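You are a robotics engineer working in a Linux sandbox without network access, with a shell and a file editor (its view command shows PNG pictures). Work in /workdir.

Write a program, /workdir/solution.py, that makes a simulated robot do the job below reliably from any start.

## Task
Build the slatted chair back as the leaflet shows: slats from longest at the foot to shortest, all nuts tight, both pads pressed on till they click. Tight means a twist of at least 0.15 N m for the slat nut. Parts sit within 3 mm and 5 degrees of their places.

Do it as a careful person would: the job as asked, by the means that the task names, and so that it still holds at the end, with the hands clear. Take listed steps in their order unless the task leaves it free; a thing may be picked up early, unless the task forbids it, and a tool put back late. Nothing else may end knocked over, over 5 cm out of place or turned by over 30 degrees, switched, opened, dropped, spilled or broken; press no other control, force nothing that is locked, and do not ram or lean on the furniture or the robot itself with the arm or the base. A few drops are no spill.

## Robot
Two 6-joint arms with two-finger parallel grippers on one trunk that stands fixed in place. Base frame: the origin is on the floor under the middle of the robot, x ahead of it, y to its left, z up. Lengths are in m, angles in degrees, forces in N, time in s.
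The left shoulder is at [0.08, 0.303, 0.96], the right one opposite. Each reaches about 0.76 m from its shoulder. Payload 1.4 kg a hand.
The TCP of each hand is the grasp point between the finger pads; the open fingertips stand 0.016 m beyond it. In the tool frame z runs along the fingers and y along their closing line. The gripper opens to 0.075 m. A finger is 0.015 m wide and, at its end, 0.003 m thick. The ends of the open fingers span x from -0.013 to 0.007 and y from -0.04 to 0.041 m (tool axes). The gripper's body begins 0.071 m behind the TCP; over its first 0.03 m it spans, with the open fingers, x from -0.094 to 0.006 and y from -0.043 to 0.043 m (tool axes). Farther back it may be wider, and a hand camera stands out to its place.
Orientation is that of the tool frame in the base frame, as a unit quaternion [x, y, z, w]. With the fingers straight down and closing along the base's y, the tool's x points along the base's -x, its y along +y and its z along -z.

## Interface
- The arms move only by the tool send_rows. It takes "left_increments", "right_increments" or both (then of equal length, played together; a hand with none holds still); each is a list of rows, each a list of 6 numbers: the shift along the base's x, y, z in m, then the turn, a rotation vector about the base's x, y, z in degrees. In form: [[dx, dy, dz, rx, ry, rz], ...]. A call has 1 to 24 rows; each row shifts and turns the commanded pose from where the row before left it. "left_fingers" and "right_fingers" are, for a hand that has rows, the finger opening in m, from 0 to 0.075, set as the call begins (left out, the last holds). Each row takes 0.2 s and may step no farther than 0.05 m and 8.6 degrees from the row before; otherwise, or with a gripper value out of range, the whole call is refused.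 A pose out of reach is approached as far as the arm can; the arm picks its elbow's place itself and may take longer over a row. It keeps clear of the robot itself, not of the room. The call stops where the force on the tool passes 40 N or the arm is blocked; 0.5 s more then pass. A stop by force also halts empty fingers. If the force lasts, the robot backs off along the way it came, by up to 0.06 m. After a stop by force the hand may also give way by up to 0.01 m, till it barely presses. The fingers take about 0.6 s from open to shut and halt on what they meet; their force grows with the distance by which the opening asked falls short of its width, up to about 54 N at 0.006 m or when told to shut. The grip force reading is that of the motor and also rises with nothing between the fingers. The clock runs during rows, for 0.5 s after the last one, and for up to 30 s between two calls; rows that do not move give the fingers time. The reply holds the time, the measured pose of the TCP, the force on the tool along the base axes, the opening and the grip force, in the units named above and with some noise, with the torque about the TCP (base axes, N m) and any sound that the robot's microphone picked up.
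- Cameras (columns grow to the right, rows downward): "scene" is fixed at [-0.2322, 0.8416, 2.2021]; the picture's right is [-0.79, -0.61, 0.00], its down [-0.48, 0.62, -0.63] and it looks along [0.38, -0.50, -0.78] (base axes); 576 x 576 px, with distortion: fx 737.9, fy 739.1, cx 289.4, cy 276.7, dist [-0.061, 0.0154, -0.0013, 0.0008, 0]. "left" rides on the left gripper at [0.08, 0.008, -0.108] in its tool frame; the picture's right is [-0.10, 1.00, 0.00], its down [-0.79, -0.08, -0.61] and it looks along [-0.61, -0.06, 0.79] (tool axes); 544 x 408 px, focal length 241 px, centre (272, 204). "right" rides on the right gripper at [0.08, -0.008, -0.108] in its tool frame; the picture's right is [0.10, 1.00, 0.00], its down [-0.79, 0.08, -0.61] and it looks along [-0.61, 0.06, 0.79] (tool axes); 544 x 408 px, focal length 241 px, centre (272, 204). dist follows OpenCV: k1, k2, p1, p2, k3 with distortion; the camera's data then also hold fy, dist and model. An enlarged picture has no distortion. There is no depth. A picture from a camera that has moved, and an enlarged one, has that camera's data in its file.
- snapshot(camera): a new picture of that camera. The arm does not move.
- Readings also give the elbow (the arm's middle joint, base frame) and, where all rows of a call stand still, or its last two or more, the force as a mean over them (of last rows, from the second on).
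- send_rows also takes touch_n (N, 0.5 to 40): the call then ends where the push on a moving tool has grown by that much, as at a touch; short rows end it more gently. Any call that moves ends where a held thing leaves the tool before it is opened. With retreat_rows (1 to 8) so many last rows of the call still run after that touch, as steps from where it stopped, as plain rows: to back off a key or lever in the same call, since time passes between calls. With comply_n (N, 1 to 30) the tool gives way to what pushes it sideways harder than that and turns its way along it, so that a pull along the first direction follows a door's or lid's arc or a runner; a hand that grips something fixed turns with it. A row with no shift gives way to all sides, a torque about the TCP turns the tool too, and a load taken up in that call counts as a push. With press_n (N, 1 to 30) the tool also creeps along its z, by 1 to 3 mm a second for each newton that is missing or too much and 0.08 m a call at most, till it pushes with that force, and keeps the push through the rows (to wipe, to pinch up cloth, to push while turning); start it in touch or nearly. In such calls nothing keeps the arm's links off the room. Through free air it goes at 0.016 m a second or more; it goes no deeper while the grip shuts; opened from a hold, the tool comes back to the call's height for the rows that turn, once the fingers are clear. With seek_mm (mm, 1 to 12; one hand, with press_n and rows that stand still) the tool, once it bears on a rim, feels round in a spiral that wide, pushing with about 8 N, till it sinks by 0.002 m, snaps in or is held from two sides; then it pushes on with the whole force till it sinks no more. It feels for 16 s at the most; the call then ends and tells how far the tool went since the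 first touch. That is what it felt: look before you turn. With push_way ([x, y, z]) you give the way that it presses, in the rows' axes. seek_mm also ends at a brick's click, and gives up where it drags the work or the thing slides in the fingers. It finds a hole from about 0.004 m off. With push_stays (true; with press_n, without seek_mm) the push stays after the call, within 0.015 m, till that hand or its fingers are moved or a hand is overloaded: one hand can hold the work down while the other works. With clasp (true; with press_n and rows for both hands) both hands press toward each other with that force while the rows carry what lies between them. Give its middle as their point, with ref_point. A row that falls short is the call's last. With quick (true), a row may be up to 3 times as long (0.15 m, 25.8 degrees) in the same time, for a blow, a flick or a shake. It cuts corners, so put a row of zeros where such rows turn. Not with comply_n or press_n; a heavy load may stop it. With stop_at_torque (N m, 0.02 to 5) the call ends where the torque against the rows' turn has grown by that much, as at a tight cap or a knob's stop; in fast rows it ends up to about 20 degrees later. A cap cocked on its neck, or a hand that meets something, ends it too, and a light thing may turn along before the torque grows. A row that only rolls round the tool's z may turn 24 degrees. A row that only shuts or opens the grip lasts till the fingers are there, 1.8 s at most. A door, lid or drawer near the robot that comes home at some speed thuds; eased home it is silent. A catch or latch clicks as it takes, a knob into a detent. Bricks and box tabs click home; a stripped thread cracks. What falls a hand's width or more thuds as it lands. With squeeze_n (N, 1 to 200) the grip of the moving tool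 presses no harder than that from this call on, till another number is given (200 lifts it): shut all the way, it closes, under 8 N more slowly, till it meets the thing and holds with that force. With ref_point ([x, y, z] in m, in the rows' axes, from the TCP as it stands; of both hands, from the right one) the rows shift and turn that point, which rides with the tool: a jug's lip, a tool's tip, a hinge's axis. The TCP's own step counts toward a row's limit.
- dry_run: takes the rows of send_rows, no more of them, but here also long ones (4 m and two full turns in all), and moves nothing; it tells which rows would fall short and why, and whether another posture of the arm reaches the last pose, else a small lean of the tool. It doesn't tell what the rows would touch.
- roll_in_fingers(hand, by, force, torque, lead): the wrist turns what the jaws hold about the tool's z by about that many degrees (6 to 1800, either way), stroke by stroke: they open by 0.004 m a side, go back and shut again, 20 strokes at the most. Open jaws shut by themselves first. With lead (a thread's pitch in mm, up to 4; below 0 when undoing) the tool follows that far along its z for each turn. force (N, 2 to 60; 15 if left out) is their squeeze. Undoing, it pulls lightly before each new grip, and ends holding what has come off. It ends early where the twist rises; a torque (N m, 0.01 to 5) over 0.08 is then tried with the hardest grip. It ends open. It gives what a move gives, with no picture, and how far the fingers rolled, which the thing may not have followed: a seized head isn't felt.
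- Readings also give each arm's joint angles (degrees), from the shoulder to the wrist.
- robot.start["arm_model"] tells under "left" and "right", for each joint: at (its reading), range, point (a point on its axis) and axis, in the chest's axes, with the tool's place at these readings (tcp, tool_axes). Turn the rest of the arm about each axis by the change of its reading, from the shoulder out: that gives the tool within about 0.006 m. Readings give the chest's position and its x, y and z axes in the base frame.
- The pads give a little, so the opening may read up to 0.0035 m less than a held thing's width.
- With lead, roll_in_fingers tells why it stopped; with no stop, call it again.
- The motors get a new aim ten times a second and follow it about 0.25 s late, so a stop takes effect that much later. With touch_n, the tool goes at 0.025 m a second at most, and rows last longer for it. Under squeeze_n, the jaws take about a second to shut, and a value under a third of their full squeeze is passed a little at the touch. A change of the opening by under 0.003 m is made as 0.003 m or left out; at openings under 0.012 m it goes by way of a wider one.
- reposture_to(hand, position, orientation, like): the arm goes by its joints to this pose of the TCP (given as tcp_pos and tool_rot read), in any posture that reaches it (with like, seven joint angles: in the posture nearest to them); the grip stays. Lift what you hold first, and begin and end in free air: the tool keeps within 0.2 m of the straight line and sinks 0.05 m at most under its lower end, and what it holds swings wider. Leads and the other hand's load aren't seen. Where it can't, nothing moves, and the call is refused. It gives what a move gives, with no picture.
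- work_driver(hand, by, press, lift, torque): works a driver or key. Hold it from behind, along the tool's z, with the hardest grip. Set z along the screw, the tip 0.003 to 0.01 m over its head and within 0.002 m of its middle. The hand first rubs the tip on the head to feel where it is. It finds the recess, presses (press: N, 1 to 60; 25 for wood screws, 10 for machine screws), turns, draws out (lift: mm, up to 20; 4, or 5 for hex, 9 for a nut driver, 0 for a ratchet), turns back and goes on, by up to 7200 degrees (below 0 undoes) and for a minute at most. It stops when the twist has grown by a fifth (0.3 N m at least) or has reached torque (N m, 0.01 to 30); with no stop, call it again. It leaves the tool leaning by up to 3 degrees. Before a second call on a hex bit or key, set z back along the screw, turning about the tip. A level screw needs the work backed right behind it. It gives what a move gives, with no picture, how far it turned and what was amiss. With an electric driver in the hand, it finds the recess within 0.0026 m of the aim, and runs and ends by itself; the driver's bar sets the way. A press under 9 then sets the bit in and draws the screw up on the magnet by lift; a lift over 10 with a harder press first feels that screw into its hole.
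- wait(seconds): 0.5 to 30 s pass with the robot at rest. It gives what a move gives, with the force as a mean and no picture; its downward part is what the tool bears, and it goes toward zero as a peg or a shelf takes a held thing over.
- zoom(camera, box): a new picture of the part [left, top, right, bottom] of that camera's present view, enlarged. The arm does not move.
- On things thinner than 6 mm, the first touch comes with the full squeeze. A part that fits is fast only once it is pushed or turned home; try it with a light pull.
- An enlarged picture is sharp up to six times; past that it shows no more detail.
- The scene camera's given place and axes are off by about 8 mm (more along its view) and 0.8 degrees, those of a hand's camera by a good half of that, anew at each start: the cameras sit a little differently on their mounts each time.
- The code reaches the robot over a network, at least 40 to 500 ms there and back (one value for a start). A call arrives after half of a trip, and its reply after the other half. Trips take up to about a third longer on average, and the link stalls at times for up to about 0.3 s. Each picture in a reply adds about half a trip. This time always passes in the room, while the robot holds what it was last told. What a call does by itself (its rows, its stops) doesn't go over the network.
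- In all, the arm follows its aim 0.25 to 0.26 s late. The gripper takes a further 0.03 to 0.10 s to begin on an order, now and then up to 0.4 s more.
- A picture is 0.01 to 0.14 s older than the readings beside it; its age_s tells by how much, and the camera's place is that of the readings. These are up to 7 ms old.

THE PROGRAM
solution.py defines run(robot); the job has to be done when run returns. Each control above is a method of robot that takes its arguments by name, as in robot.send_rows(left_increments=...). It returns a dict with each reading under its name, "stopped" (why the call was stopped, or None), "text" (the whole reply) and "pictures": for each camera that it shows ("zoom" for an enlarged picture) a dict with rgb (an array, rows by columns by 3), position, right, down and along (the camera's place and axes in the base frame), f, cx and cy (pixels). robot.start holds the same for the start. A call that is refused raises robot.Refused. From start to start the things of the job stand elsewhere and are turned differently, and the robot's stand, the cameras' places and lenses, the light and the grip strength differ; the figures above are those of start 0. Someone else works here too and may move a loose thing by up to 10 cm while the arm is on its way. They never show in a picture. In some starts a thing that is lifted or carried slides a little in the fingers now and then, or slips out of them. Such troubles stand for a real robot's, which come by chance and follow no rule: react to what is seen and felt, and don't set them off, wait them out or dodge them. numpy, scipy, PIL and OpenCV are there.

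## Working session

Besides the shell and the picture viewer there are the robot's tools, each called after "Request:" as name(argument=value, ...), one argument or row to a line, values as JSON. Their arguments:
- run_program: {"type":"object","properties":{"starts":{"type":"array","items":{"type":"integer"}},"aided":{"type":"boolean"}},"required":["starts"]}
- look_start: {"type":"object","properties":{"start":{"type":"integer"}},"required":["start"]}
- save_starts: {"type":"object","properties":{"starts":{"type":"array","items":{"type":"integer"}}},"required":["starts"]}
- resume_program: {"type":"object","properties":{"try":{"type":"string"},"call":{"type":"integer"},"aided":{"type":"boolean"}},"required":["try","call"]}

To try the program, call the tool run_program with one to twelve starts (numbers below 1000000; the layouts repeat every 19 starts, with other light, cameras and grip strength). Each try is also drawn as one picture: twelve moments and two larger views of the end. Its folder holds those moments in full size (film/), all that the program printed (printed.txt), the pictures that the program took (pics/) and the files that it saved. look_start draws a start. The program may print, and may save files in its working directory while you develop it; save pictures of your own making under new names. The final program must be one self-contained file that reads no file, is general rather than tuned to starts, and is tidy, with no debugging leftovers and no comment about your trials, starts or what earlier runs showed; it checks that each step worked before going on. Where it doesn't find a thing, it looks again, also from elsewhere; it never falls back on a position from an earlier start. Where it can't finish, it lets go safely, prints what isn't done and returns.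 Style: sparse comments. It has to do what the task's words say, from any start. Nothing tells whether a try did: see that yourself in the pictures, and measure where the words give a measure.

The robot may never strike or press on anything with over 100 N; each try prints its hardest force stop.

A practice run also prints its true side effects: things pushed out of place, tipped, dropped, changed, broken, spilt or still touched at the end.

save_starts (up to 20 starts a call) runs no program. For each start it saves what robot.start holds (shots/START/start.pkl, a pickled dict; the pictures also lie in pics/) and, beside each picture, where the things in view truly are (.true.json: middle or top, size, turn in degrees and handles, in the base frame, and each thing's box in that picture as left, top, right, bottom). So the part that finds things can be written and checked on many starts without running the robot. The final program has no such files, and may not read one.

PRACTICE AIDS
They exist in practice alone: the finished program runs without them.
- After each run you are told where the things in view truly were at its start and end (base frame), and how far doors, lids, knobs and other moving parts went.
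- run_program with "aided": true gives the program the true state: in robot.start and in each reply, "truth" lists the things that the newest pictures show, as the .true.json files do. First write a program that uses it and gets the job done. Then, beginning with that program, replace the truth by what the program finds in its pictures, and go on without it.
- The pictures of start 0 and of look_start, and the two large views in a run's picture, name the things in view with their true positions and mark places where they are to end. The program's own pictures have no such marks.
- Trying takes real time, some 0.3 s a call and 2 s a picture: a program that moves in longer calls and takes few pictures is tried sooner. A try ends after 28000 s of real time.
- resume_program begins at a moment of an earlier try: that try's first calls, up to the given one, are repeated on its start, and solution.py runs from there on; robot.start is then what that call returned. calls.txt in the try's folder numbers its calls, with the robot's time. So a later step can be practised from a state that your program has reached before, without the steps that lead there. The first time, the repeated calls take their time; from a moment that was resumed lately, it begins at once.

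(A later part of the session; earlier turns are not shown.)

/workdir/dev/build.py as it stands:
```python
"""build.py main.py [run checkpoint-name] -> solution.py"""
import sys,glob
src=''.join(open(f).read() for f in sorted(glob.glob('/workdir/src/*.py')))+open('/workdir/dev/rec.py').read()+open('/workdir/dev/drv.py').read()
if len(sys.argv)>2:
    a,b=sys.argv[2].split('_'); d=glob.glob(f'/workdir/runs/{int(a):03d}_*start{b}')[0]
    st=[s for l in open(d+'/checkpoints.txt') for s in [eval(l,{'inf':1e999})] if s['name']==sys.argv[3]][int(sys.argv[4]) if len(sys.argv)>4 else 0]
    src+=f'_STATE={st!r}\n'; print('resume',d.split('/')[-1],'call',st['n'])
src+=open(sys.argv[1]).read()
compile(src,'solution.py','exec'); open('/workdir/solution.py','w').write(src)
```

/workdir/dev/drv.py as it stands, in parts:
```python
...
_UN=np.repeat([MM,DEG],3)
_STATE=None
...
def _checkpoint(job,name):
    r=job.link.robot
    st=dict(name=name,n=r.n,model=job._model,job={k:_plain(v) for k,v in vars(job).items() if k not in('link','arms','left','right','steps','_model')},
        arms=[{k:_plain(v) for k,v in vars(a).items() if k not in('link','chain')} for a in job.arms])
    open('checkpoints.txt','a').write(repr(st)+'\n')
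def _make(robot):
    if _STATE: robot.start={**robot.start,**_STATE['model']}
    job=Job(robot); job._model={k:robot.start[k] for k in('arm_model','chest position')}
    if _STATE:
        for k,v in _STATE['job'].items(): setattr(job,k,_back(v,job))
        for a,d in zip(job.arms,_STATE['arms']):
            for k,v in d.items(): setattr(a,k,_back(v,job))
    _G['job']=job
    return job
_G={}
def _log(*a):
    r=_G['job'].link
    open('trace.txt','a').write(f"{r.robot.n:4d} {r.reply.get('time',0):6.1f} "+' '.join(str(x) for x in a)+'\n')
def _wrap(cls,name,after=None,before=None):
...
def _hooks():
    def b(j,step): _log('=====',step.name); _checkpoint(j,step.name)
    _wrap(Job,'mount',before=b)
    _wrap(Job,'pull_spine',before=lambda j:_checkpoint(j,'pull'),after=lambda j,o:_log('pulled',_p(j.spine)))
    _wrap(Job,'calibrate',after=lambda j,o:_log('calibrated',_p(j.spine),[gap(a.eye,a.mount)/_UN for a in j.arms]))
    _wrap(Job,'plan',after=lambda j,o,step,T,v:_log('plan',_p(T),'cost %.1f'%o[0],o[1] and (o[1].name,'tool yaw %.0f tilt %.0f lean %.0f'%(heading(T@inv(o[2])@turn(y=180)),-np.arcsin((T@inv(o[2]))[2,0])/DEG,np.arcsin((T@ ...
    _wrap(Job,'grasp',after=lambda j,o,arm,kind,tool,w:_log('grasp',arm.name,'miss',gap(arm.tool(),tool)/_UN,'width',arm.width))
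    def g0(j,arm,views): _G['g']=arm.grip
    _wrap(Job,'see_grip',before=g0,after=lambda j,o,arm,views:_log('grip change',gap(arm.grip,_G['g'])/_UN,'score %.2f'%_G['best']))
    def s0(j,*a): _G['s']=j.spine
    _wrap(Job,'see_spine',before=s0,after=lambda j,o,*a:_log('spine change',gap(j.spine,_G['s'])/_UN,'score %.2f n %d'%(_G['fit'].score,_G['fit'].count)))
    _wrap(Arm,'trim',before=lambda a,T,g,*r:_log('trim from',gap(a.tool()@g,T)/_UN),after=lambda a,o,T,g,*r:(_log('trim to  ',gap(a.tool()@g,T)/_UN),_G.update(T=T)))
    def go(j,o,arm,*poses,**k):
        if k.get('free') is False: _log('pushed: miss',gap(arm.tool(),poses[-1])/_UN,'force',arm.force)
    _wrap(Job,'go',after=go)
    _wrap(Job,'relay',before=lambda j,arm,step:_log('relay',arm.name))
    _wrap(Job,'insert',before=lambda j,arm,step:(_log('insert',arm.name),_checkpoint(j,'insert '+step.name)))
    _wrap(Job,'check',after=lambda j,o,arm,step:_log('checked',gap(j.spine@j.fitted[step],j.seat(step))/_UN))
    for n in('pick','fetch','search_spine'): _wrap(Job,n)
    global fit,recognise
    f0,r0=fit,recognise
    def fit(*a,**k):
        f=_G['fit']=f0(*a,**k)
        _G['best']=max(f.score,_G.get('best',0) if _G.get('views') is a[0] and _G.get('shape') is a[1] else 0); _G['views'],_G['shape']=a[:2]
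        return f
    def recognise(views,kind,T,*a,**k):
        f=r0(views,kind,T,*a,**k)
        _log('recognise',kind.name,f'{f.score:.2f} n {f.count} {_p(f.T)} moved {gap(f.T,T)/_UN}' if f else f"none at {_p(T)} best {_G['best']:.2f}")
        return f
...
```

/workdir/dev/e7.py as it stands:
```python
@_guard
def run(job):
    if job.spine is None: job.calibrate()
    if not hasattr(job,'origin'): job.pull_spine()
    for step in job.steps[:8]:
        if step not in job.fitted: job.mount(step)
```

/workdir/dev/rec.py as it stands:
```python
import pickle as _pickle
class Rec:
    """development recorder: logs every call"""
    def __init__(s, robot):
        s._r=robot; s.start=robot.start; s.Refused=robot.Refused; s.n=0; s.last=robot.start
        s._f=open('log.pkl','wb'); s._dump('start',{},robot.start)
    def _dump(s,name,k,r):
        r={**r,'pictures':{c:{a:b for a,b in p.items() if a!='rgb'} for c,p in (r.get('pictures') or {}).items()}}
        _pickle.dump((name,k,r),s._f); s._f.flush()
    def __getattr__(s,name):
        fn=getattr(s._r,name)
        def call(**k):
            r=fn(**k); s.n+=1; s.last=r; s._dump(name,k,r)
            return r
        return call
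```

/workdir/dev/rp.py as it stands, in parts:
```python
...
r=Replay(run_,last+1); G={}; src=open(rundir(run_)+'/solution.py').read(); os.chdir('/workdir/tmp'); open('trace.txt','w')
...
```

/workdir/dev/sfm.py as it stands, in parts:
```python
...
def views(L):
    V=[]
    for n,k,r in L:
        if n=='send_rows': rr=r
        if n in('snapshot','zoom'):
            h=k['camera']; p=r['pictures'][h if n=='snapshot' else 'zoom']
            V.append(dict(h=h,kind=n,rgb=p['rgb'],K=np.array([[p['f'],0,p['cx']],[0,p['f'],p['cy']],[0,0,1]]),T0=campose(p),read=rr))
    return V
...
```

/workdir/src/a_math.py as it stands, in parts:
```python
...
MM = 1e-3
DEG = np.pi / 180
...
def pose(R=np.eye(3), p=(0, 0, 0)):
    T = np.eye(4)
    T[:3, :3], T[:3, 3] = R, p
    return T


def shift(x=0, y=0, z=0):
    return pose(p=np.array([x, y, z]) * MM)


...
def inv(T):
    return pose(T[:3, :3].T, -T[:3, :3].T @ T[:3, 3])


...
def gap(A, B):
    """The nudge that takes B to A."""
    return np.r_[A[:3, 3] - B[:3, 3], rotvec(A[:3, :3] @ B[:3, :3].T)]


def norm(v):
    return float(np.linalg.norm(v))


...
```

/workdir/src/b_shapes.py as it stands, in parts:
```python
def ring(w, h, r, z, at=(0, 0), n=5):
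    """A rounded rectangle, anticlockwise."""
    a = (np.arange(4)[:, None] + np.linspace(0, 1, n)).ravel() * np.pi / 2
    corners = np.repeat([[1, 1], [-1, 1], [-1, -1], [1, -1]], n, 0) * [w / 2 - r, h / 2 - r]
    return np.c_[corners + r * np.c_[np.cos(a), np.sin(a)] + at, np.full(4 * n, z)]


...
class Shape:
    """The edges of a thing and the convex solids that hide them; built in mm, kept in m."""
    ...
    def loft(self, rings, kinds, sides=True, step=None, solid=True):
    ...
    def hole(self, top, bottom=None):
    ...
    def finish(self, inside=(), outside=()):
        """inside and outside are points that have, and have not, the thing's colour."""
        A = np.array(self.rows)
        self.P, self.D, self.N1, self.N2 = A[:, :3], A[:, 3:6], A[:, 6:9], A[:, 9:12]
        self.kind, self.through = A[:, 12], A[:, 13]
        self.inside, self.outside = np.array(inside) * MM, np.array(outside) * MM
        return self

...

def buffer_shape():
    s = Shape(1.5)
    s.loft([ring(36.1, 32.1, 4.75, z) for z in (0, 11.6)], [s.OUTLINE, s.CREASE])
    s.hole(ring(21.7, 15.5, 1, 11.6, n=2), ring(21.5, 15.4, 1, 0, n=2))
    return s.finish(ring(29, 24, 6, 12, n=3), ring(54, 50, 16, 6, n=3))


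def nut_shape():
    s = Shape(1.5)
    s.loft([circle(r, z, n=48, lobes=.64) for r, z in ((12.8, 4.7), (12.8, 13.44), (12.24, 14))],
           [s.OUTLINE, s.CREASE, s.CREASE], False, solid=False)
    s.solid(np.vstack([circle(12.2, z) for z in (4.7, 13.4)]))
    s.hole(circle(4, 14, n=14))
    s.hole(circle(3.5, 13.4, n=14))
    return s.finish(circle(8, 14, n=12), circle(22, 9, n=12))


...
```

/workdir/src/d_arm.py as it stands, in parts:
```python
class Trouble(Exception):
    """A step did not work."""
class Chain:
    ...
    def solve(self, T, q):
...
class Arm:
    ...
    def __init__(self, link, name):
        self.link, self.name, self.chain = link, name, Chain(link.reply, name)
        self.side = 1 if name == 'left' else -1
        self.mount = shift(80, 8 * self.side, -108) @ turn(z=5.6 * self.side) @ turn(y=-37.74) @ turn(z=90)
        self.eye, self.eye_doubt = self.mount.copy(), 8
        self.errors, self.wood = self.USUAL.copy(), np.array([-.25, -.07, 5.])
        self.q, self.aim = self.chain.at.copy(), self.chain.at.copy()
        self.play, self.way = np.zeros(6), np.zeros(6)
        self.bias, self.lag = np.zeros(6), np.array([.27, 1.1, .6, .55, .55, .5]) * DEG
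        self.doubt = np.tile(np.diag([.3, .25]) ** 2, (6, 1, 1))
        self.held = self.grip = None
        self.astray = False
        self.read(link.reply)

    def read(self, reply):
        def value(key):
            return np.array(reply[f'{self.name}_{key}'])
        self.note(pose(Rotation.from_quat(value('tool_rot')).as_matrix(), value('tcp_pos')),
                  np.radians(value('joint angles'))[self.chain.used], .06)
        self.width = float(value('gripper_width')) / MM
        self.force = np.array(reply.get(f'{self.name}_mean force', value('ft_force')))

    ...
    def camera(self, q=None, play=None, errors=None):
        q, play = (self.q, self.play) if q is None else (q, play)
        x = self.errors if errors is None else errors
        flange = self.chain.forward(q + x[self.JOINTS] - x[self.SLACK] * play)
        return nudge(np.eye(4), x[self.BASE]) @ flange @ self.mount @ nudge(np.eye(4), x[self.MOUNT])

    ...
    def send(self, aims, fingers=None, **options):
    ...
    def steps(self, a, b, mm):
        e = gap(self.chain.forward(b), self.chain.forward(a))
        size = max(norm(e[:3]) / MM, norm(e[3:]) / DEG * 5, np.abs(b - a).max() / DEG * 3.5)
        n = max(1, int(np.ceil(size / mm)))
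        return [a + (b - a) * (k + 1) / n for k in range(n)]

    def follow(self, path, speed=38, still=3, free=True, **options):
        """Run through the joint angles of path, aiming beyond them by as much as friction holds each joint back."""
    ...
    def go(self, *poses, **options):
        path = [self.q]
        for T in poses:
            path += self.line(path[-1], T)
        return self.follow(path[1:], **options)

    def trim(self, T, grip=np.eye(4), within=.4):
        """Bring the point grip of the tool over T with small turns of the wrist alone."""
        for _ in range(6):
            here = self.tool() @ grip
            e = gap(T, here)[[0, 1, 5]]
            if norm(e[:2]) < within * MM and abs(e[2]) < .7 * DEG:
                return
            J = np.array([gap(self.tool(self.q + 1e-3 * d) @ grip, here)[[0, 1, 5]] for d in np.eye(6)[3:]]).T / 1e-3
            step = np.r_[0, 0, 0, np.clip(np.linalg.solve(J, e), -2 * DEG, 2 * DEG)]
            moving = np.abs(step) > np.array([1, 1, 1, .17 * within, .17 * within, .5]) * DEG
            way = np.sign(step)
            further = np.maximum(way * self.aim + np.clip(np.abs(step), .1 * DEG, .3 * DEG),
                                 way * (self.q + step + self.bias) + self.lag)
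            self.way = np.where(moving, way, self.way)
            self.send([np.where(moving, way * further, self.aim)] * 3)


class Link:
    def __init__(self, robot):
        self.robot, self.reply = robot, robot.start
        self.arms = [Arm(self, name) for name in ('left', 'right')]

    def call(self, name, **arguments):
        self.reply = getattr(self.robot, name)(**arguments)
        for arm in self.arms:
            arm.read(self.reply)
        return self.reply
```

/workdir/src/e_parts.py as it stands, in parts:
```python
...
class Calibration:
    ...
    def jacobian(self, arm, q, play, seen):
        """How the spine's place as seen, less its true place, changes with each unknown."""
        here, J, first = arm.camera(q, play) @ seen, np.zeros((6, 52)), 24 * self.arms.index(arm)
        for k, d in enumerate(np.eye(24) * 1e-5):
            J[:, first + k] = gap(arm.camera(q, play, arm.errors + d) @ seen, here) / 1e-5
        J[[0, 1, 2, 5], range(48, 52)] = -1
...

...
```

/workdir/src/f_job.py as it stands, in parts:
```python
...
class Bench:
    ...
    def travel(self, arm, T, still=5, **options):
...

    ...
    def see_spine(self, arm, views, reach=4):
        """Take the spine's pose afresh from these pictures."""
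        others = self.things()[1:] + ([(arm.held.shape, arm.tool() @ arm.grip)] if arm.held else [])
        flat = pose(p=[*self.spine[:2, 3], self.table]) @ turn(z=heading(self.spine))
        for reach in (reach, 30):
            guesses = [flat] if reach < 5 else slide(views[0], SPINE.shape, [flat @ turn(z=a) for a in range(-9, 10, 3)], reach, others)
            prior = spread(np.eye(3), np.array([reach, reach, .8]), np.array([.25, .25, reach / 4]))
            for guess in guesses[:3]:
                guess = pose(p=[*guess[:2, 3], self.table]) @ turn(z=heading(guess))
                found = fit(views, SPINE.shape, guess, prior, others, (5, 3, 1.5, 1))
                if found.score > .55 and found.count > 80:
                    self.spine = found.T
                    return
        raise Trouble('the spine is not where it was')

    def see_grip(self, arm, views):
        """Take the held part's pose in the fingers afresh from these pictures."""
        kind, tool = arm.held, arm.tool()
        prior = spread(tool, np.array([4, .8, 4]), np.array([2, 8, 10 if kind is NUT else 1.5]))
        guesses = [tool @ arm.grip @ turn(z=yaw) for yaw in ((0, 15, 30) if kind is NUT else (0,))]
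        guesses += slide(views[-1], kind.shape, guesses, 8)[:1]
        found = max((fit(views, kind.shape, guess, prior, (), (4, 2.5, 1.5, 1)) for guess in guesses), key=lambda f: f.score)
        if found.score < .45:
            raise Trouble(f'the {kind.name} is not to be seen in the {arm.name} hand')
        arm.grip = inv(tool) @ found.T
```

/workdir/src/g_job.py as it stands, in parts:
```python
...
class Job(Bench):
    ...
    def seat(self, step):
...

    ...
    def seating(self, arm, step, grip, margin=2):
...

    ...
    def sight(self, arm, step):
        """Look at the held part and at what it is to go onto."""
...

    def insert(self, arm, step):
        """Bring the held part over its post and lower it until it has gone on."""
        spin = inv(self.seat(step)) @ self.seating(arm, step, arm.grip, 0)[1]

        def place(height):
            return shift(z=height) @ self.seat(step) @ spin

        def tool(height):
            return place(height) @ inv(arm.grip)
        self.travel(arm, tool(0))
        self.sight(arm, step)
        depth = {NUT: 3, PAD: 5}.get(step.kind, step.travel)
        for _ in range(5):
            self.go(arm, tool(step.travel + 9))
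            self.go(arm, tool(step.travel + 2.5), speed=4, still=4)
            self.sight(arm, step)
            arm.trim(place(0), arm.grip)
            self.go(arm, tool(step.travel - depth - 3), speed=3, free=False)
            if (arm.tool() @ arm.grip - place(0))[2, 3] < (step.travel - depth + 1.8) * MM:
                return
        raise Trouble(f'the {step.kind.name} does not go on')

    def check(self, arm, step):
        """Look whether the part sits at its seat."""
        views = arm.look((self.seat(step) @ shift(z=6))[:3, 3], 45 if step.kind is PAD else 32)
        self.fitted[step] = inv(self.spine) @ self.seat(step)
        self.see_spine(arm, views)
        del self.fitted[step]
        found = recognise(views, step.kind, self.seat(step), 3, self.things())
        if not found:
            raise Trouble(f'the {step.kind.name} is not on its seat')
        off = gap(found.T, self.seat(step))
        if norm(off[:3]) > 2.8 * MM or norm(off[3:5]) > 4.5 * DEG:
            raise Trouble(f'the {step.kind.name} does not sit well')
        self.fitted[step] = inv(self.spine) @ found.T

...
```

View /workdir/start0/pics/000_scene.png

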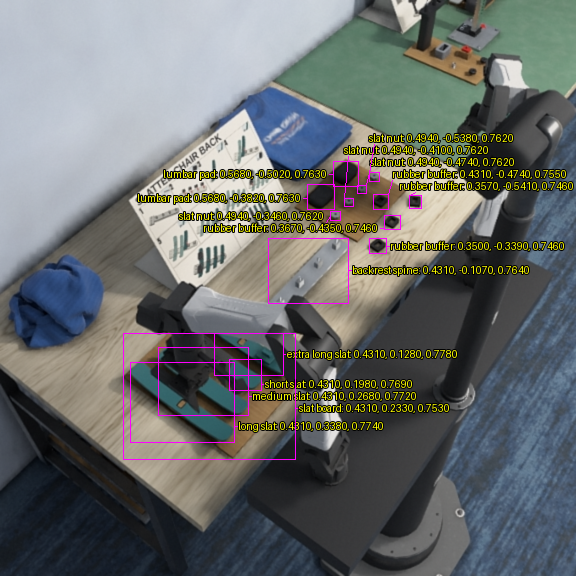

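```bash
cd /workdir; cat runs/016_start12/trace.txt | cut -c1-200; grep RESULT runs/015_start12/trace.txt | cut -c1-200; grep -v '^ *File\|^    ' runs/013_start6/trace.txt | head -24 | cut -c1-180
```

```text
   9  216.9 RESULT 3 1.0 [-0.04 -0.    0.04 -0.02 -0.28 -0.12 -0.05 -0.11] [ 0.1   0.01 -0.01 -0.    0.01  0.03]
  17  225.1 RESULT 3 1.3 [ 0.17  0.28  0.26  0.25  0.01 -0.13 -0.12 -0.25] [ 0.04  0.03 -0.02  0.28  0.05 -0.05]
  25  233.4 RESULT 3 1.6 [ 0.24  0.25  0.21  0.13 -0.43 -0.23 -0.1  -0.17] [-0.01  0.05  0.02  0.25  0.05 -0.01]
  33  241.6 RESULT 3 1.9 [ 0.62  0.19  0.25  0.41 -0.47 -0.45 -0.36 -0.44] [ 0.02 -0.02 -0.01  0.19  0.02  0.01]
  41  249.7 RESULT 3 2.3 [ 0.53  0.51  0.6   0.73 -0.51 -0.63 -0.79 -0.7 ] [ 0.01 -0.   -0.06  0.51 -0.03  0.01]
  49  257.9 RESULT 4 0.8 [ 0.05 -0.   -0.09  0.   -0.   -0.   -0.   -0.01] [ 0.01 -0.01 -0.01  0.01 -0.    0.01]
  57  266.0 RESULT 4 1.1 [ 0.18  0.18  0.19  0.05 -0.05 -0.13 -0.1  -0.04] [-0.01 -0.01  0.02 -0.04  0.18  0.06]
  65  274.2 RESULT 4 1.4 [ 0.22  0.11  0.29  0.24 -0.24 -0.1  -0.17 -0.13] [-0.06 -0.06  0.01  0.02  0.11 -0.01]
  73  282.3 RESULT 4 1.8 [ 0.53  0.2   0.21  0.44 -0.48 -0.24 -0.35 -0.19] [ 0.01  0.02 -0.04  0.05  0.2  -0.06]
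  81  290.6 RESULT 2 1.0 [ 0.    0.32  0.18  0.   -0.02  0.02 -0.04 -0.03] [-0.03 -0.06  0.32 -0.08  0.03 -0.02]
  89  298.7 RESULT 2 1.4 [ 0.04  0.05  0.01 -0.   -0.49 -0.25 -0.09 -0.31] [-0.02  0.07  0.05 -0.02  0.03 -0.01]
  97  306.9 RESULT 2 1.8 [ 0.56  0.69  0.76  0.66 -0.55  0.01 -0.11 -0.12] [ 0.03  0.01  0.69  0.02 -0.03  0.09]
  97  306.9 RESULT bias [ 0.08  0.36 -0.19 -0.36 -0.    0.06] [0.11 0.82 0.64 0.73 0.5  0.44]
  10  219.1 RESULT land [ 0.63  0.13 -2.41  0.54 -0.57  0.31] [ 0.24 -0.27  0.85]
  15  225.4 RESULT land [-0.79  0.1  -2.38  0.3  -0.4  -0.64] [ 0.27 -0.08  3.77]
  20  231.7 RESULT land [-0.41  0.05 -2.28  0.11 -0.06  0.08] [0.12 0.47 4.68]
  31  245.4 RESULT land [ 2.58  1.04 -2.18  0.8  -1.52  0.23] [-0.15  0.54  7.01]
  38  253.7 RESULT land [ 0.08 -0.94 -2.35 -0.53  0.17  0.38] [-0.39  0.53  4.12]
  47  264.9 RESULT land [-0.38 -0.57 -2.25  0.08 -0.23 -0.44] [-0.47  0.42  5.72]
  52  271.1 RESULT land [ 0.54  0.21 -2.33  0.05 -0.24  0.06] [-0.67 -0.33  4.41]
  57  277.4 RESULT land [-0.62 -1.14 -2.13 -0.43  0.15  0.04] [-0.23  0.37  5.12]
  62  283.7 RESULT land [-1.5  -0.44 -2.23 -0.07  0.2  -0.06] [-0.99 -0.12  5.24]
  68  291.4 RESULT land [-1.67 -1.72 -2.34  0.27 -0.07  0.23] [-1.54 -0.65  4.38]
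  72  295.4 RESULT seek from [-0.15 -0.58  3.86 -0.15  0.06  0.22]
  73  314.1 RESULT ['the right tool went since the first touch: [0.0004, 0.0003, 0.0003]']
  75  314.1 RESULT seek to   [ 2.41  0.96 -2.13 -0.54 -1.79 -0.37] [-1.18 -0.05  8.48]
  81  320.6 RESULT seek from [-0.65 -0.17  0.13  0.18  0.77  0.01]
  82  338.8 RESULT ['the right tool went since the first touch: [0.0004, 0.0003, 0.0001]']
  84  338.8 RESULT seek to   [-0.42 -1.07 -1.92 -1.78 -0.57 -0.27] [-0.91 -0.05  8.62]
  90  345.4 RESULT seek from [1.07 2.67 0.99 0.29 0.3  0.26]
  91  364.8 RESULT ['the right tool went since the first touch: [0.0, 0.0002, 0.0002]']
  93  364.8 RESULT seek to   [ -0.93   1.1  -19.22  -0.88   4.13   1.47] [-2.54 -0.04  8.01]
  99  372.1 RESULT seek from [ -0.41   0.76 -15.22   1.15   1.17  -0.74]
 100  391.4 RESULT ['the right tool went since the first touch: [-0.0001, 0.0, -0.0042]']
 102  391.4 RESULT seek to   [ -0.29   0.82 -19.52   0.77   0.36  -0.64] [-1.83  0.08  7.92]
 108  398.1 RESULT seek from [-2.93 -3.44  0.16 -0.85 -1.97 -1.  ]
 109  417.4 RESULT ['the right tool went since the first touch: [0.0004, 0.0004, 0.0002]']
 111  417.4 RESULT seek to   [ 2.7   1.73 -0.01 -1.61 -4.1  -0.64] [-1.09  0.15  8.17]
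 117  424.1 RESULT seek from [-0.92 -4.66 -0.36 -0.35  0.48 -0.27]
 118  442.7 RESULT ['the right tool went since the first touch: [0.0004, 0.0004, 0.0002]']
 120  442.7 RESULT seek to   [-0.2  -5.01 -0.58 -1.13 -1.95  0.21] [-0.7   0.28  8.24]
  64  171.7 calibrated [478.41  31.05 746.57] yaw -90.2 slope 0.0 [array([-6.06,  0.58, 12.34, -0.19, -0.8 , -0.49]), array([-0.92, -1.22, 10.29,  0.22, -0.01, -0.18])]
  70  191.4 spine change [ 3.99 -4.7   2.06 -0.39  0.06 -0.07] score 0.70 n 461
  73  197.1 grasp left miss [-0.09  1.55  2.07 -0.23  0.12  0.18] width 55.800000000000004
  74  201.9 pushed: miss [16.01 -2.3   0.59 -1.11 -2.58  0.6 ] force [ 5.32 -1.67 -0.82]
  75  203.6 pushed: miss [-0.07  0.02 -0.33  0.05 -0.1  -0.04] force [ 0.86 -0.47 -1.82]
  78  207.7 spine change [-0.25  1.97 -2.49  1.03  2.69  0.32] score 0.67 n 459
  78  207.7 pulled [390.93  25.59 748.24] yaw -89.3 slope 0.5
  78  207.7 ===== buffer 1
  83  220.3 recognise buffer 0.78 n 408 [ 421.94 -313.4   741.61] yaw 142.0 slope 0.9 moved [ 3.94  0.6  -7.96  0.52 -0.73  6.99]
  83  220.3 plan [ 421.94 -313.4   741.61] yaw 142.0 slope 0.9 cost 1.4 ('right', 'tool yaw -38 tilt 20 lean 1')
  86  224.7 recognise buffer 0.81 n 372 [ 421.42 -314.95  743.01] yaw 142.1 slope 0.3 moved [-0.52 -1.55  1.4  -0.27  0.81  0.09]
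  86  224.7 plan [ 421.42 -314.95  743.01] yaw 142.1 slope 0.3 cost 1.3 ('right', 'tool yaw -38 tilt 20 lean 0')
  89  231.8 grasp right miss [-0.49  0.11  1.47 -0.09 -0.    0.  ] width 30.599999999999998
  92  234.4 grip change [-2.91  0.56  4.31  0.38 -0.78  0.04] score 0.80
  92  234.4 insert right
  95  240.7 grip change [ 0.49 -0.11 -0.74  0.12  0.63  0.05] score 0.78
  95  240.7 spine change [-2.29  5.67 -1.21  0.51 -0.12  0.19] score 0.72 n 414
  99  245.6 grip change [-0.97  0.17  0.06 -0.23 -5.15 -0.37] score 0.77
  99  245.6 spine change [ 0.1   0.67 -0.42  0.04 -0.1   0.15] score 0.77 n 282
  99  245.6 trim from [-0.83 -5.28 30.12  3.88  0.74 -0.09]
 105  254.5 trim to   [ 0.66  2.31 20.68  6.02  0.41  0.34]
 106  259.3 pushed: miss [ 3.46  2.08 18.58  1.42 -0.37 -0.23] force [-3.82 -4.51  4.99]
 110  263.0 grip change [ 0.44 -0.05 -0.69  0.01  0.62 -0.14] score 0.77
 110  263.0 spine change [-0.19  0.69  0.13  0.12  0.11 -0.09] score 0.80 n 263
```

```bash
cd /workdir; python3 - <<'E'
import re
def sub(f,a,b):
    s=open(f).read(); assert s.count(a)==1,(f,a,s.count(a)); open(f,'w').write(s.replace(a,b))
def between(f,a,b,new):
    s=open(f).read(); i=s.index(a); j=s.index(b,i); open(f,'w').write(s[:i]+new+s[j:])
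between('src/b_shapes.py','def buffer_shape','def nut_shape','''def buffer_shape():
    s = Shape(1.5)
    s.loft([ring(36 - 2 * inset, 32 - 2 * inset, 5 - inset, z) for inset, z in ((.5, 0), (0, .5), (0, 11.5), (.5, 12))],
           [s.OUTLINE, s.OUTLINE, s.CREASE, s.CREASE])
    s.hole(ring(21.4, 15.4, 1, 11.5, n=2), ring(21.4, 15.4, 1, .5, n=2))
    return s.finish(ring(29, 24, 6, 12, n=3), ring(54, 50, 16, 6, n=3))


''')
between('src/d_arm.py','    def trim(','class Link','''    def jacobian(self, grip):
        here = self.tool() @ grip
        return np.array([gap(self.tool(self.q + 1e-3 * d) @ grip, here) for d in np.eye(6)]).T / 1e-3

    def pulse(self, step):
        """Turn joints by less than friction allows in a steady move, with a brief pull."""
        way, before, centre = np.sign(step), self.q, self.q + self.bias
        j = (way > 0).astype(int), np.arange(6)
        self.way = np.zeros(6)
        self.send([centre + way * (self.lag + self.kick[j]) + 2.5 * step, centre])
        self.kick[j] += np.clip(way * (step - self.q + before), -.25 * DEG, .25 * DEG)

    def land(self, T, grip, beyond=3):
        """Aim with the wrist, then lower the point grip of the tool through T with the shoulder alone."""
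        for _ in range(12):
            e, J = gap(T, self.tool() @ grip), self.jacobian(grip)
            miss, step = e - J[:, 1] * e[2] / J[2, 1], np.zeros(6)
            square = abs(miss[5]) < .9 * DEG
            if square and norm(miss[:2]) < .27 * MM:
                break
            axes, joints = ([0, 1, 2], [1, 3, 4]) if square else ([0, 1, 2, 5], [1, 3, 4, 5])
            step[joints] = np.linalg.solve(J[np.ix_(axes, joints)], e[axes])
            step[1] = 0
            self.pulse(np.clip(step, -.8 * DEG, .8 * DEG) * (np.abs(step) > .04 * DEG))
        self.way = np.zeros(6)
        self.follow([self.q + np.eye(6)[1] * (e[2] - beyond * MM) / J[2, 1]], speed=2.5, still=2, free=False)


''')
sub('src/d_arm.py',"        self.held = self.grip = None\n","        self.kick = np.full((2, 6), .2 * DEG)\n        self.held = self.grip = None\n")
sub('src/f_job.py',"np.array([reach, reach, .8]), np.array([.25, .25, reach / 4]))","np.array([reach, reach, 2]), np.array([.5, .5, reach / 4]))")
sub('src/f_job.py',"max((fit(views, kind.shape, guess, prior, (), (4, 2.5, 1.5, 1))","max((fit(views[-1:], kind.shape, guess, prior, (), (4, 2.5, 1.5, 1))")
between('src/g_job.py','    def insert(','    def check(','''    def insert(self, arm, step):
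        """Bring the held part over its post and lower it until it has gone on."""
        spin = inv(self.seat(step)) @ self.seating(arm, step, arm.grip, 0)[1]

        def place(height):
            return shift(z=step.travel + height) @ self.seat(step) @ spin

        def tool(height):
            return place(height) @ inv(arm.grip)
        self.travel(arm, tool(0))
        self.sight(arm, step)
        self.go(arm, tool(20))
        deeper = 0
        for _ in range(8):
            self.go(arm, tool(11))
            self.go(arm, tool(4), speed=4, still=4)
            self.sight(arm, step)
            ray = (arm.tool() @ arm.grip - arm.camera())[:3, 3]
            arm.land(place(0), inv(arm.tool()) @ pose(p=-ray / ray[2] * deeper * MM) @ arm.tool() @ arm.grip)
            self.go(arm, tool(-9), speed=3, free=False)
            self.sight(arm, step)
            deeper = (arm.tool() @ arm.grip - place(0))[2, 3] / MM
            if deeper < -4:
                return self.go(arm, tool(-step.travel - 3), speed=4, free=False)
        raise Trouble(f'the {step.kind.name} does not go on')

''')
between('dev/drv.py',"    _wrap(Arm,'trim'","    def go(j,o",'''    def l0(a,T,g,*r): _G.update(T=T,lg=g,n0=a.link.robot.n); _log('land from',gap(a.tool()@g,T)/_UN)
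    _wrap(Arm,'land',before=l0,after=lambda a,o,T,g,*r:_log('landed   ',gap(a.tool()@g,T)/_UN,'pulses',a.link.robot.n-_G['n0']-1,a.force))
    def sg(j,o,arm,step): _log('sight: part at',gap(arm.tool()@arm.grip,shift(z=step.travel)@j.seat(step))[:5]/_UN[:5])
    _wrap(Job,'sight',after=sg)
''')
E
cat > dev/e11.py <<'E'
@_guard
def run(job):
    step=job.steps[len(job.fitted)]; arm=next(a for a in job.arms if a.held)
    for k in range(8):
        try: job.insert(arm,step)
        except Trouble as t: _log('RESULT',t)
        job.go(arm,shift(z=25)@arm.tool(),speed=10,free=False)
E
sed -i 's/^def _make(robot):/def _make(robot):/' dev/drv.py; python3 dev/build.py dev/e11.py 13_12 "insert buffer 2"
```

```text
resume 013_start12 call 104
```

Request:
resume_program(
  try="013_start12",
  call=104,
  aided=true,
)

```text
start 12: the program ran to its end; ended at 402 s after 167 calls; force stops 0; side effects: back buffer3 is still touched; picture: runs/017_start12/film.png
truly, at the start (base frame, m): backrest spine middle [0.395, -0.072, 0.764], turned -90.0 degrees; rubber buffer middle [0.312, -0.371, 0.746], turned 12.0 degrees; extra long slat middle [0.395, 0.163, 0.778], turned -90.0 degrees; rubber buffer middle [0.346, -0.312, 0.746], turned 100.0 degrees; long slat middle [0.395, 0.373, 0.774], turned -90.0 degrees; rubber buffer middle [0.352, -0.433, 0.752], turned 17.0 degrees; medium slat middle [0.395, 0.303, 0.772], turned -90.0 degrees; rubber buffer middle [0.395, -0.503, 0.755], turned -90.0 degrees; short slat middle [0.395, 0.233, 0.769], turned -90.0 degrees; slat nut middle [0.458, -0.311, 0.762], turned -90.0 degrees; slat nut middle [0.458, -0.375, 0.762], turned -90.0 degrees; slat nut middle [0.458, -0.439, 0.762], turned -90.0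 degrees; slat nut middle [0.458, -0.503, 0.762], turned -90.0 degrees; lumbar pad middle [0.532, -0.347, 0.763], turned 0.0 degrees; lumbar pad middle [0.532, -0.467, 0.763], turned 0.0 degrees; slat board middle [0.395, 0.268, 0.753], turned -90.0 degrees
truly, at the end (base frame, m): backrest spine middle [0.336, -0.072, 0.764], turned -91.0 degrees; rubber buffer middle [0.312, -0.371, 0.746], turned 12.0 degrees; extra long slat middle [0.395, 0.163, 0.778], turned -90.0 degrees; rubber buffer middle [0.337, 0.016, 0.762], turned 89.0 degrees; long slat middle [0.395, 0.373, 0.774], turned -90.0 degrees; rubber buffer middle [0.352, -0.433, 0.752], turned 17.0 degrees; medium slat middle [0.395, 0.303, 0.772], turned -90.0 degrees; rubber buffer middle [0.335, -0.065, 0.784], turned 89.0 degrees; short slat middle [0.395, 0.233, 0.769], turned -90.0 degrees; lumbar pad middle [0.532, -0.347, 0.763], turned 0.0 degrees; lumbar pad middle [0.532, -0.467, 0.763], turned 0.0 degrees; slat board middle [0.395, 0.268, 0.753], turned -90.0 degrees; backrest leaflet middle [0.686, -0.071, 0.873], turned -90.0 degrees; buffer board middle [0.47, -0.407, 0.751], turned -90.0 degrees
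```

```bash
cd /workdir; grep -v "grip change\|spine change" runs/017_start12/trace.txt | cut -c1-130 | head -90
```

```text
   0  204.0 insert right
   4  211.5 sight: part at [-0.89  0.39 34.71 -0.21 -0.63]
   9  217.4 sight: part at [-1.21  2.13  5.23  1.36 -0.02]
   9  217.4 land from [-1.21  2.13  5.23  1.36 -0.02  0.39]
  13  223.1 landed    [-0.4   0.28 -0.52  0.1  -0.34  0.71] pulses 3 [-0.07 -0.48  2.59]
  14  225.1 pushed: miss [-0.58  0.74  7.93  0.17 -0.41  0.44] force [-1.78 -1.95  4.96]
  16  225.1 sight: part at [-0.02 -1.46 -0.31  0.16 -0.54]
  20  229.1 sight: part at [-0.9  -0.55  4.32 -1.12  0.26]
  20  229.1 land from [-0.88 -0.73  4.63 -1.12  0.26 -0.1 ]
  25  235.8 landed    [ 0.15 -0.17 -0.29 -1.34  0.14 -0.07] pulses 4 [-0.8  -0.37  1.97]
  26  238.0 pushed: miss [ 0.47  0.69  7.86 -1.06 -0.1  -0.11] force [0.71 1.33 9.1 ]
  28  238.0 sight: part at [ 0.12 -0.43 -0.32  0.13 -0.07]
  32  242.1 sight: part at [ 1.27  0.34  3.02 -0.91 -0.22]
  32  242.1 land from [ 1.29  0.15  3.34 -0.91 -0.22 -0.15]
  36  247.4 landed    [-0.47 -0.68 -1.24 -1.28  0.44 -0.18] pulses 3 [-0.32 -0.74  0.77]
  37  249.6 pushed: miss [ 0.24  1.58  1.51 -0.1  -0.28 -0.01] force [ 1.52  1.12 -0.63]
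  39  249.6 sight: part at [-0.18  1.64 -7.44  1.08 -0.42]
  40  252.2 pushed: miss [ 0.37  1.03  2.04  0.57 -0.09 -0.  ] force [-1.27 -1.08  1.62]
  41  254.2 pushed: miss [-2.89 -2.57 -2.28 -0.2   0.2   0.18] force [-0.17 -0.07 -1.25]
  41  254.2 insert right
  45  257.5 sight: part at [-2.34 -3.96 34.38 -2.08  0.35]
  50  263.2 sight: part at [-2.15  1.45  4.4   0.15  0.32]
  50  263.2 land from [-2.15  1.45  4.4   0.15  0.32  0.39]
  53  267.7 landed    [-0.08 -0.11 -3.4  -0.77  0.17  0.38] pulses 2 [-0.76 -0.64  1.12]
  54  269.8 pushed: miss [ 0.51  1.02  0.48 -0.25 -0.25  0.4 ] force [-0.59 -0.01  0.83]
  56  269.8 sight: part at [-0.2   0.5  -9.1   0.47 -0.55]
  57  272.4 pushed: miss [ 0.44  0.85  3.54  0.12 -0.22 -0.11] force [-2.42 -1.88  2.7 ]
  58  274.5 pushed: miss [-1.9  -1.74 -1.75 -0.51  0.47  0.14] force [-0.03  0.06 -1.06]
  58  274.5 insert right
  62  277.7 sight: part at [-1.05 -0.14 33.26 -0.57 -0.13]
  67  283.2 sight: part at [-1.16  1.02  5.6   1.39  0.39]
  67  283.2 land from [-1.16  1.02  5.6   1.39  0.39  0.15]
  74  292.4 landed    [-0.06 -0.15 -0.55  0.72  0.29  0.15] pulses 6 [-0.23 -0.99  1.99]
  75  294.4 pushed: miss [0.68 1.25 0.68 0.54 0.1  0.  ] force [-0.92 -1.4   0.33]
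  77  294.4 sight: part at [ 0.36 -0.19 -8.63  0.36  0.59]
  78  297.0 pushed: miss [ 0.    0.26  3.32  0.29  0.3  -0.08] force [-0.97 -0.45  3.96]
  79  299.1 pushed: miss [-1.04 -0.91 -2.36 -0.61  0.41 -0.05] force [ 0.18  0.   -1.52]
  79  299.1 insert right
  83  302.3 sight: part at [-1.33 -1.98 29.84 -1.4  -0.09]
  88  307.6 sight: part at [-0.5   1.59  4.43  0.16 -0.09]
  88  307.6 land from [-0.5   1.59  4.43  0.16 -0.09  0.44]
  92  313.2 landed    [-0.03 -0.22 -1.01 -0.63  0.06  0.42] pulses 3 [-1.03 -0.78  1.55]
  93  315.2 pushed: miss [ 0.28  0.48  0.69 -0.06 -0.47  0.27] force [0.03 0.2  0.77]
  95  315.2 sight: part at [-0.35 -0.19 -8.37  0.39 -0.7 ]
  96  317.9 pushed: miss [ 0.63  0.96  3.86  0.26 -0.51 -0.29] force [-2.   -1.85  3.05]
  97  319.9 pushed: miss [-2.25 -2.09 -1.1  -0.43  0.4   0.1 ] force [-0.12  0.31 -1.39]
  97  319.9 insert right
 101  322.9 sight: part at [-2.78 -2.53 32.06 -0.86  0.16]
 106  328.7 sight: part at [-2.4   0.82  4.98  1.12  0.35]
 106  328.7 land from [-2.4   0.82  4.98  1.12  0.35  0.36]
 110  334.4 landed    [-0.19  0.81 -0.31  0.44 -0.15  0.57] pulses 3 [-0.62 -0.47  1.61]
 111  336.6 pushed: miss [ 0.66  2.01  0.48  0.51 -0.24  0.11] force [-1.06 -1.36  0.45]
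 113  336.6 sight: part at [ 0.36  0.36 -8.92  0.29  0.19]
 114  339.3 pushed: miss [ 0.93 -0.08  3.6   0.15  0.04 -0.38] force [-0.23  0.52  5.21]
 115  341.3 pushed: miss [-1.41 -0.85 -2.8  -0.43  0.42  0.06] force [ 0.04 -0.03 -1.51]
 115  341.3 insert right
 119  344.4 sight: part at [-0.97 -2.04 31.85 -1.04 -0.05]
 124  349.9 sight: part at [-0.87  0.58  4.64  0.79 -0.21]
 124  349.9 land from [-0.87  0.58  4.64  0.79 -0.21  0.43]
 128  355.4 landed    [ 0.12 -0.35 -0.58  0.23 -0.14  0.43] pulses 3 [-1.14 -0.99  1.6 ]
 129  357.5 pushed: miss [ 1.15  1.12  0.02  0.14 -0.06  0.52] force [-1.32 -1.64  0.35]
 131  357.5 sight: part at [ 0.3   0.4  -9.33  0.18  0.32]
 132  360.2 pushed: miss [0.8  0.64 3.47 0.02 0.19 0.12] force [-0.25  0.7   5.32]
 133  362.2 pushed: miss [-1.21 -0.8  -4.15 -0.2   0.19 -0.02] force [-0.04  0.14 -1.27]
 133  362.2 insert right
 137  365.3 sight: part at [-2.14 -2.73 28.65 -1.4   0.32]
 142  370.8 sight: part at [-1.52  0.09  4.84  0.15 -0.02]
 142  370.8 land from [-1.52  0.09  4.84  0.15 -0.02  0.35]
 146  376.4 landed    [-0.    0.31 -0.99 -0.29 -0.18  0.46] pulses 3 [-0.64 -0.26  1.09]
 147  378.4 pushed: miss [ 0.16  0.84  0.98  0.03 -0.46  0.45] force [0.13 0.22 0.89]
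 149  378.4 sight: part at [-0.41  0.08 -8.03  0.78 -0.48]
 150  381.1 pushed: miss [ 1.08  0.85  3.95  0.29 -0.19 -0.28] force [-2.18 -1.56  2.94]
 151  383.1 pushed: miss [-0.46  0.02 -3.01 -0.22  0.17  0.02] force [-0.24 -0.07 -0.96]
 151  383.1 insert right
 155  386.1 sight: part at [-0.21 -0.93 31.07 -0.82 -0.13]
 160  391.6 sight: part at [-0.22  0.19  6.52  1.33  0.23]
 160  391.6 land from [-0.22  0.19  6.52  1.33  0.23 -0.01]
 162  395.3 landed    [ 0.05  0.18 -0.59  1.16  0.39 -0.03] pulses 1 [-0.27  0.12  1.08]
 163  397.3 pushed: miss [ 0.56  1.   -0.93  0.43 -0.1  -0.19] force [-1.44 -1.81  0.3 ]
 165  397.3 sight: part at [ -0.28  -0.63 -10.55  -0.74   0.83]
 166  399.9 pushed: miss [ 0.33  0.1   3.05 -0.06  0.13 -0.05] force [0.5  0.87 7.02]
 167  401.9 pushed: miss [-1.5  -1.06 -1.74 -0.49  0.4  -0.03] force [ 0.15  0.09 -1.09]
```

```bash
cd /workdir; ls runs/017_start12; head -3 runs/017_start12/calls.txt | cut -c1-200; tail -2 runs/017_start12/calls.txt | cut -c1-200; wc -l runs/017_start12/calls.txt; grep -n "grip change\|spine change" runs/017_start12/trace.txt | head -24 | cut -c1-120
```

```text
calls.txt
checkpoints.txt
film
film.png
log.pkl
pics
printed.txt
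solution.py
trace.txt
1 4.4 s send_rows
2 7.0 s send_rows
3 12.5 s send_rows
270 399.9 s send_rows
271 401.9 s send_rows
271 runs/017_start12/calls.txt
2:   4  211.5 grip change [ 1.57 -0.27 -2.21  0.84  0.88  0.7 ] score 0.83
3:   4  211.5 spine change [-0.55 -1.64 -1.33 -0.3   0.24 -0.17] score 0.70 n 431
5:   9  217.4 grip change [-0.06  0.02  0.08 -0.09 -0.07 -0.14] score 0.83
6:   9  217.4 spine change [ 0.16 -0.68  0.34 -1.   -0.13 -0.02] score 0.66 n 357
11:  16  225.1 grip change [-0.07  0.04  0.08  0.2  -0.07 -0.07] score 0.83
12:  16  225.1 spine change [-0.74  1.61 -0.37  0.06 -0.03  0.46] score 0.71 n 359
14:  20  229.1 grip change [ 0.03 -0.04 -0.04 -0.05  0.06  0.11] score 0.83
15:  20  229.1 spine change [ 0.5  -0.09  0.57  1.   -0.1  -0.11] score 0.68 n 360
20:  28  238.0 grip change [-0.05  0.03  0.04  0.02 -0.17 -0.07] score 0.82
21:  28  238.0 spine change [-0.32 -0.57 -0.43 -1.04 -0.   -0.14] score 0.70 n 376
23:  32  242.1 grip change [ 0.04 -0.02 -0.02  0.    0.14  0.06] score 0.84
24:  32  242.1 spine change [0.24 1.18 1.19 1.01 0.   0.08] score 0.70 n 377
29:  39  249.6 grip change [-0.14 -0.03  0.12  0.31 -0.25  0.11] score 0.81
30:  39  249.6 spine change [-0.34 -1.06  0.22 -0.94 -0.11 -0.09] score 0.71 n 335
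35:  45  257.5 grip change [ 1.18 -0.02 -1.53 -0.52  1.13 -0.24] score 0.83
36:  45  257.5 spine change [-1.   -0.01 -1.46  0.82  0.41 -0.07] score 0.70 n 406
38:  50  263.2 grip change [-0.01  0.07  0.05 -0.23 -0.01 -0.18] score 0.84
39:  50  263.2 spine change [ 1.19  0.14 -0.02  0.09 -0.28 -0.04] score 0.69 n 344
44:  56  269.8 grip change [-0.05 -0.08  0.    0.41 -0.11  0.28] score 0.81
45:  56  269.8 spine change [-0.05 -0.62  0.67 -0.66 -0.04  0.29] score 0.74 n 342
50:  62  277.7 grip change [ 0.1  -0.01 -0.22  0.1  -0.07 -0.21] score 0.84
51:  62  277.7 spine change [-0.12  0.63  0.05  0.75  0.2  -0.21] score 0.70 n 427
53:  67  283.2 grip change [-0.08  0.09  0.23 -0.31  0.08 -0.08] score 0.84
54:  67  283.2 spine change [ 0.27 -1.1  -0.47 -1.37 -0.11  0.1 ] score 0.66 n 359
```

```bash
cd /workdir; python3 - <<'E'
def sub(f,a,b):
    s=open(f).read(); assert s.count(a)==1,(f,a,s.count(a)); open(f,'w').write(s.replace(a,b))
sub('dev/drv.py',"st=dict(name=name,n=r.n,","st=dict(name=name,n=r.n+(_STATE['n'] if _STATE else 0),")
E
python3 dev/rp.py 17_12 8,9,19,20 1.3 2
```

```text
log ends
```

View /workdir/tmp/a.png

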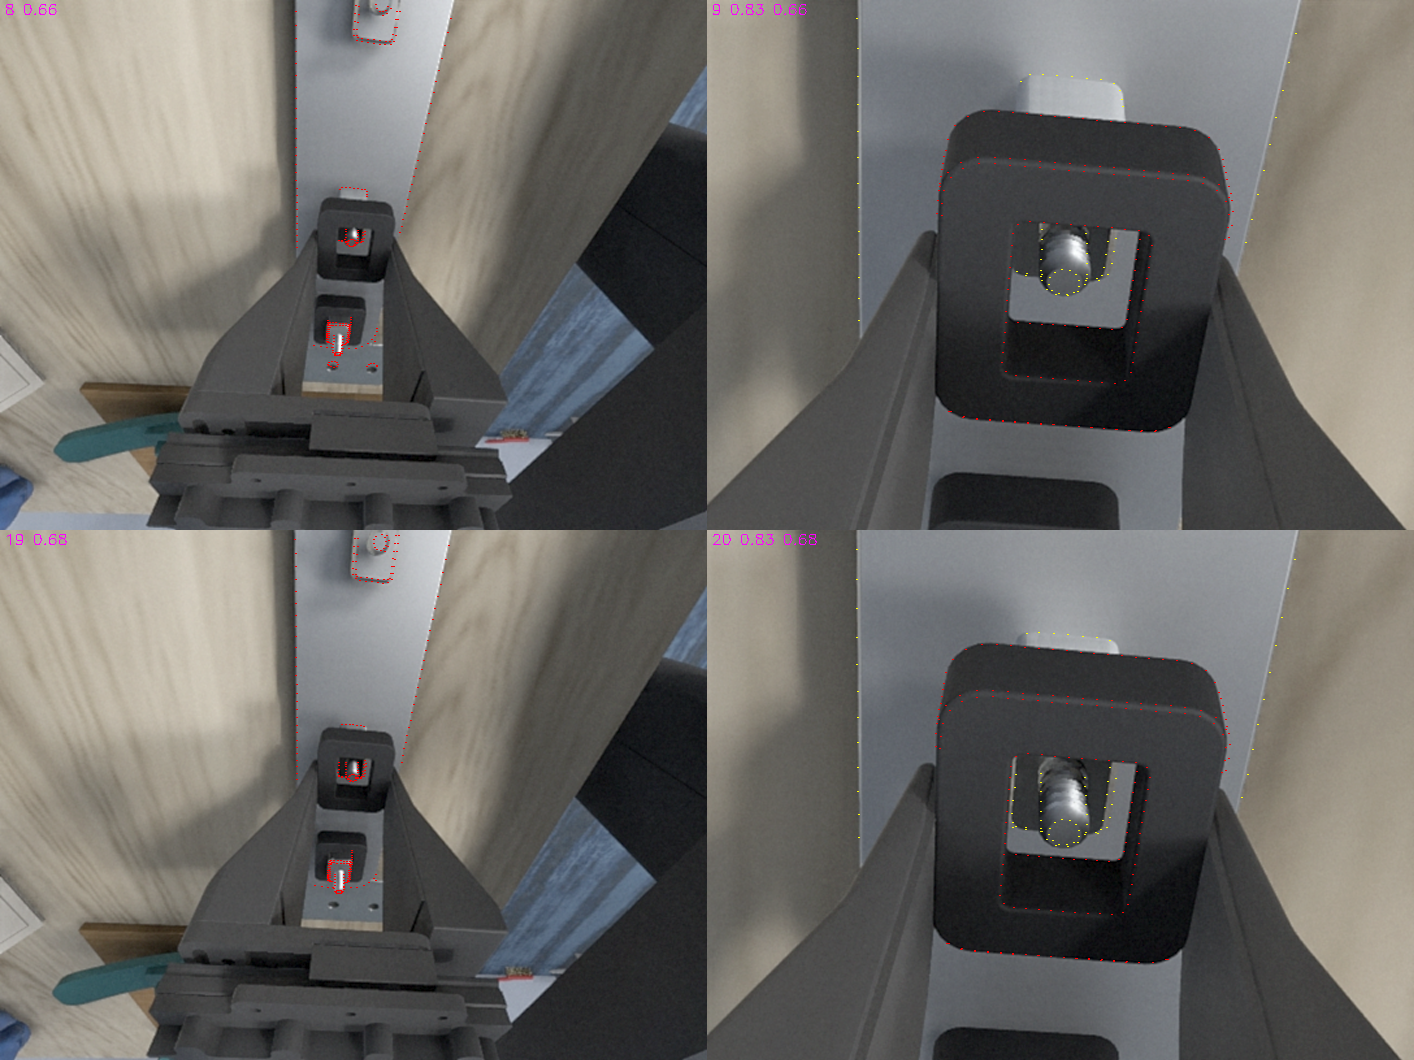

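```bash
cd /workdir; sed -i 's/np.array(\[.5, .5, reach \/ 4\])/np.array([.4, .4, reach \/ 4])/' src/f_job.py; python3 dev/build.py dev/e7.py 13_12 "buffer 2"
```

```text
resume 013_start12 call 91
```

Request:
resume_program(
  try="013_start12",
  call=91,
  aided=true,
)

```text
start 12: the program ran to its end; ended at 529 s after 261 calls; force stops 0; side effects: none; picture: runs/018_start12/film.png
truly, at the start (base frame, m): backrest spine middle [0.395, -0.072, 0.764], turned -90.0 degrees; rubber buffer middle [0.312, -0.371, 0.746], turned 12.0 degrees; extra long slat middle [0.395, 0.163, 0.778], turned -90.0 degrees; rubber buffer middle [0.346, -0.312, 0.746], turned 100.0 degrees; long slat middle [0.395, 0.373, 0.774], turned -90.0 degrees; rubber buffer middle [0.352, -0.433, 0.752], turned 17.0 degrees; medium slat middle [0.395, 0.303, 0.772], turned -90.0 degrees; rubber buffer middle [0.395, -0.503, 0.755], turned -90.0 degrees; short slat middle [0.395, 0.233, 0.769], turned -90.0 degrees; slat nut middle [0.458, -0.311, 0.762], turned -90.0 degrees; slat nut middle [0.458, -0.375, 0.762], turned -90.0 degrees; slat nut middle [0.458, -0.439, 0.762], turned -90.0 degrees; slat nut middle [0.458, -0.503, 0.762], turned -90.0 degrees; lumbar pad middle [0.532, -0.347, 0.763], turned 0.0 degrees; lumbar pad middle [0.532, -0.467, 0.763], turned 0.0 degrees; slat board middle [0.395, 0.268, 0.753], turned -90.0 degrees
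truly, at the end (base frame, m): backrest spine middle [0.336, -0.072, 0.764], turned -91.0 degrees; rubber buffer middle [0.335, -0.144, 0.762], turned 89.0 degrees; extra long slat middle [0.338, 0.017, 0.785], turned -91.0 degrees; rubber buffer middle [0.337, 0.016, 0.762], turned 89.0 degrees; long slat middle [0.336, -0.144, 0.781], turned -91.0 degrees; rubber buffer middle [0.334, -0.223, 0.762], turned 90.0 degrees; medium slat middle [0.337, -0.064, 0.779], turned -92.0 degrees; rubber buffer middle [0.336, -0.064, 0.762], turned -91.0 degrees; short slat middle [0.395, 0.233, 0.769], turned -90.0 degrees; slat nut middle [0.458, -0.311, 0.762], turned -90.0 degrees; slat nut middle [0.458, -0.375, 0.762], turned -90.0 degrees; slat nut middle [0.458, -0.439, 0.762], turned -90.0 degrees; slat nut middle [0.458, -0.503, 0.762], turned -90.0 degrees; lumbar pad middle [0.532, -0.347, 0.763], turned 0.0 degrees; lumbar pad middle [0.532, -0.467, 0.763], turned 0.0 degrees; buffer board middle [0.47, -0.407, 0.751], turned -90.0 degrees
FAILED Trouble('the medium slat is not on its seat')
```

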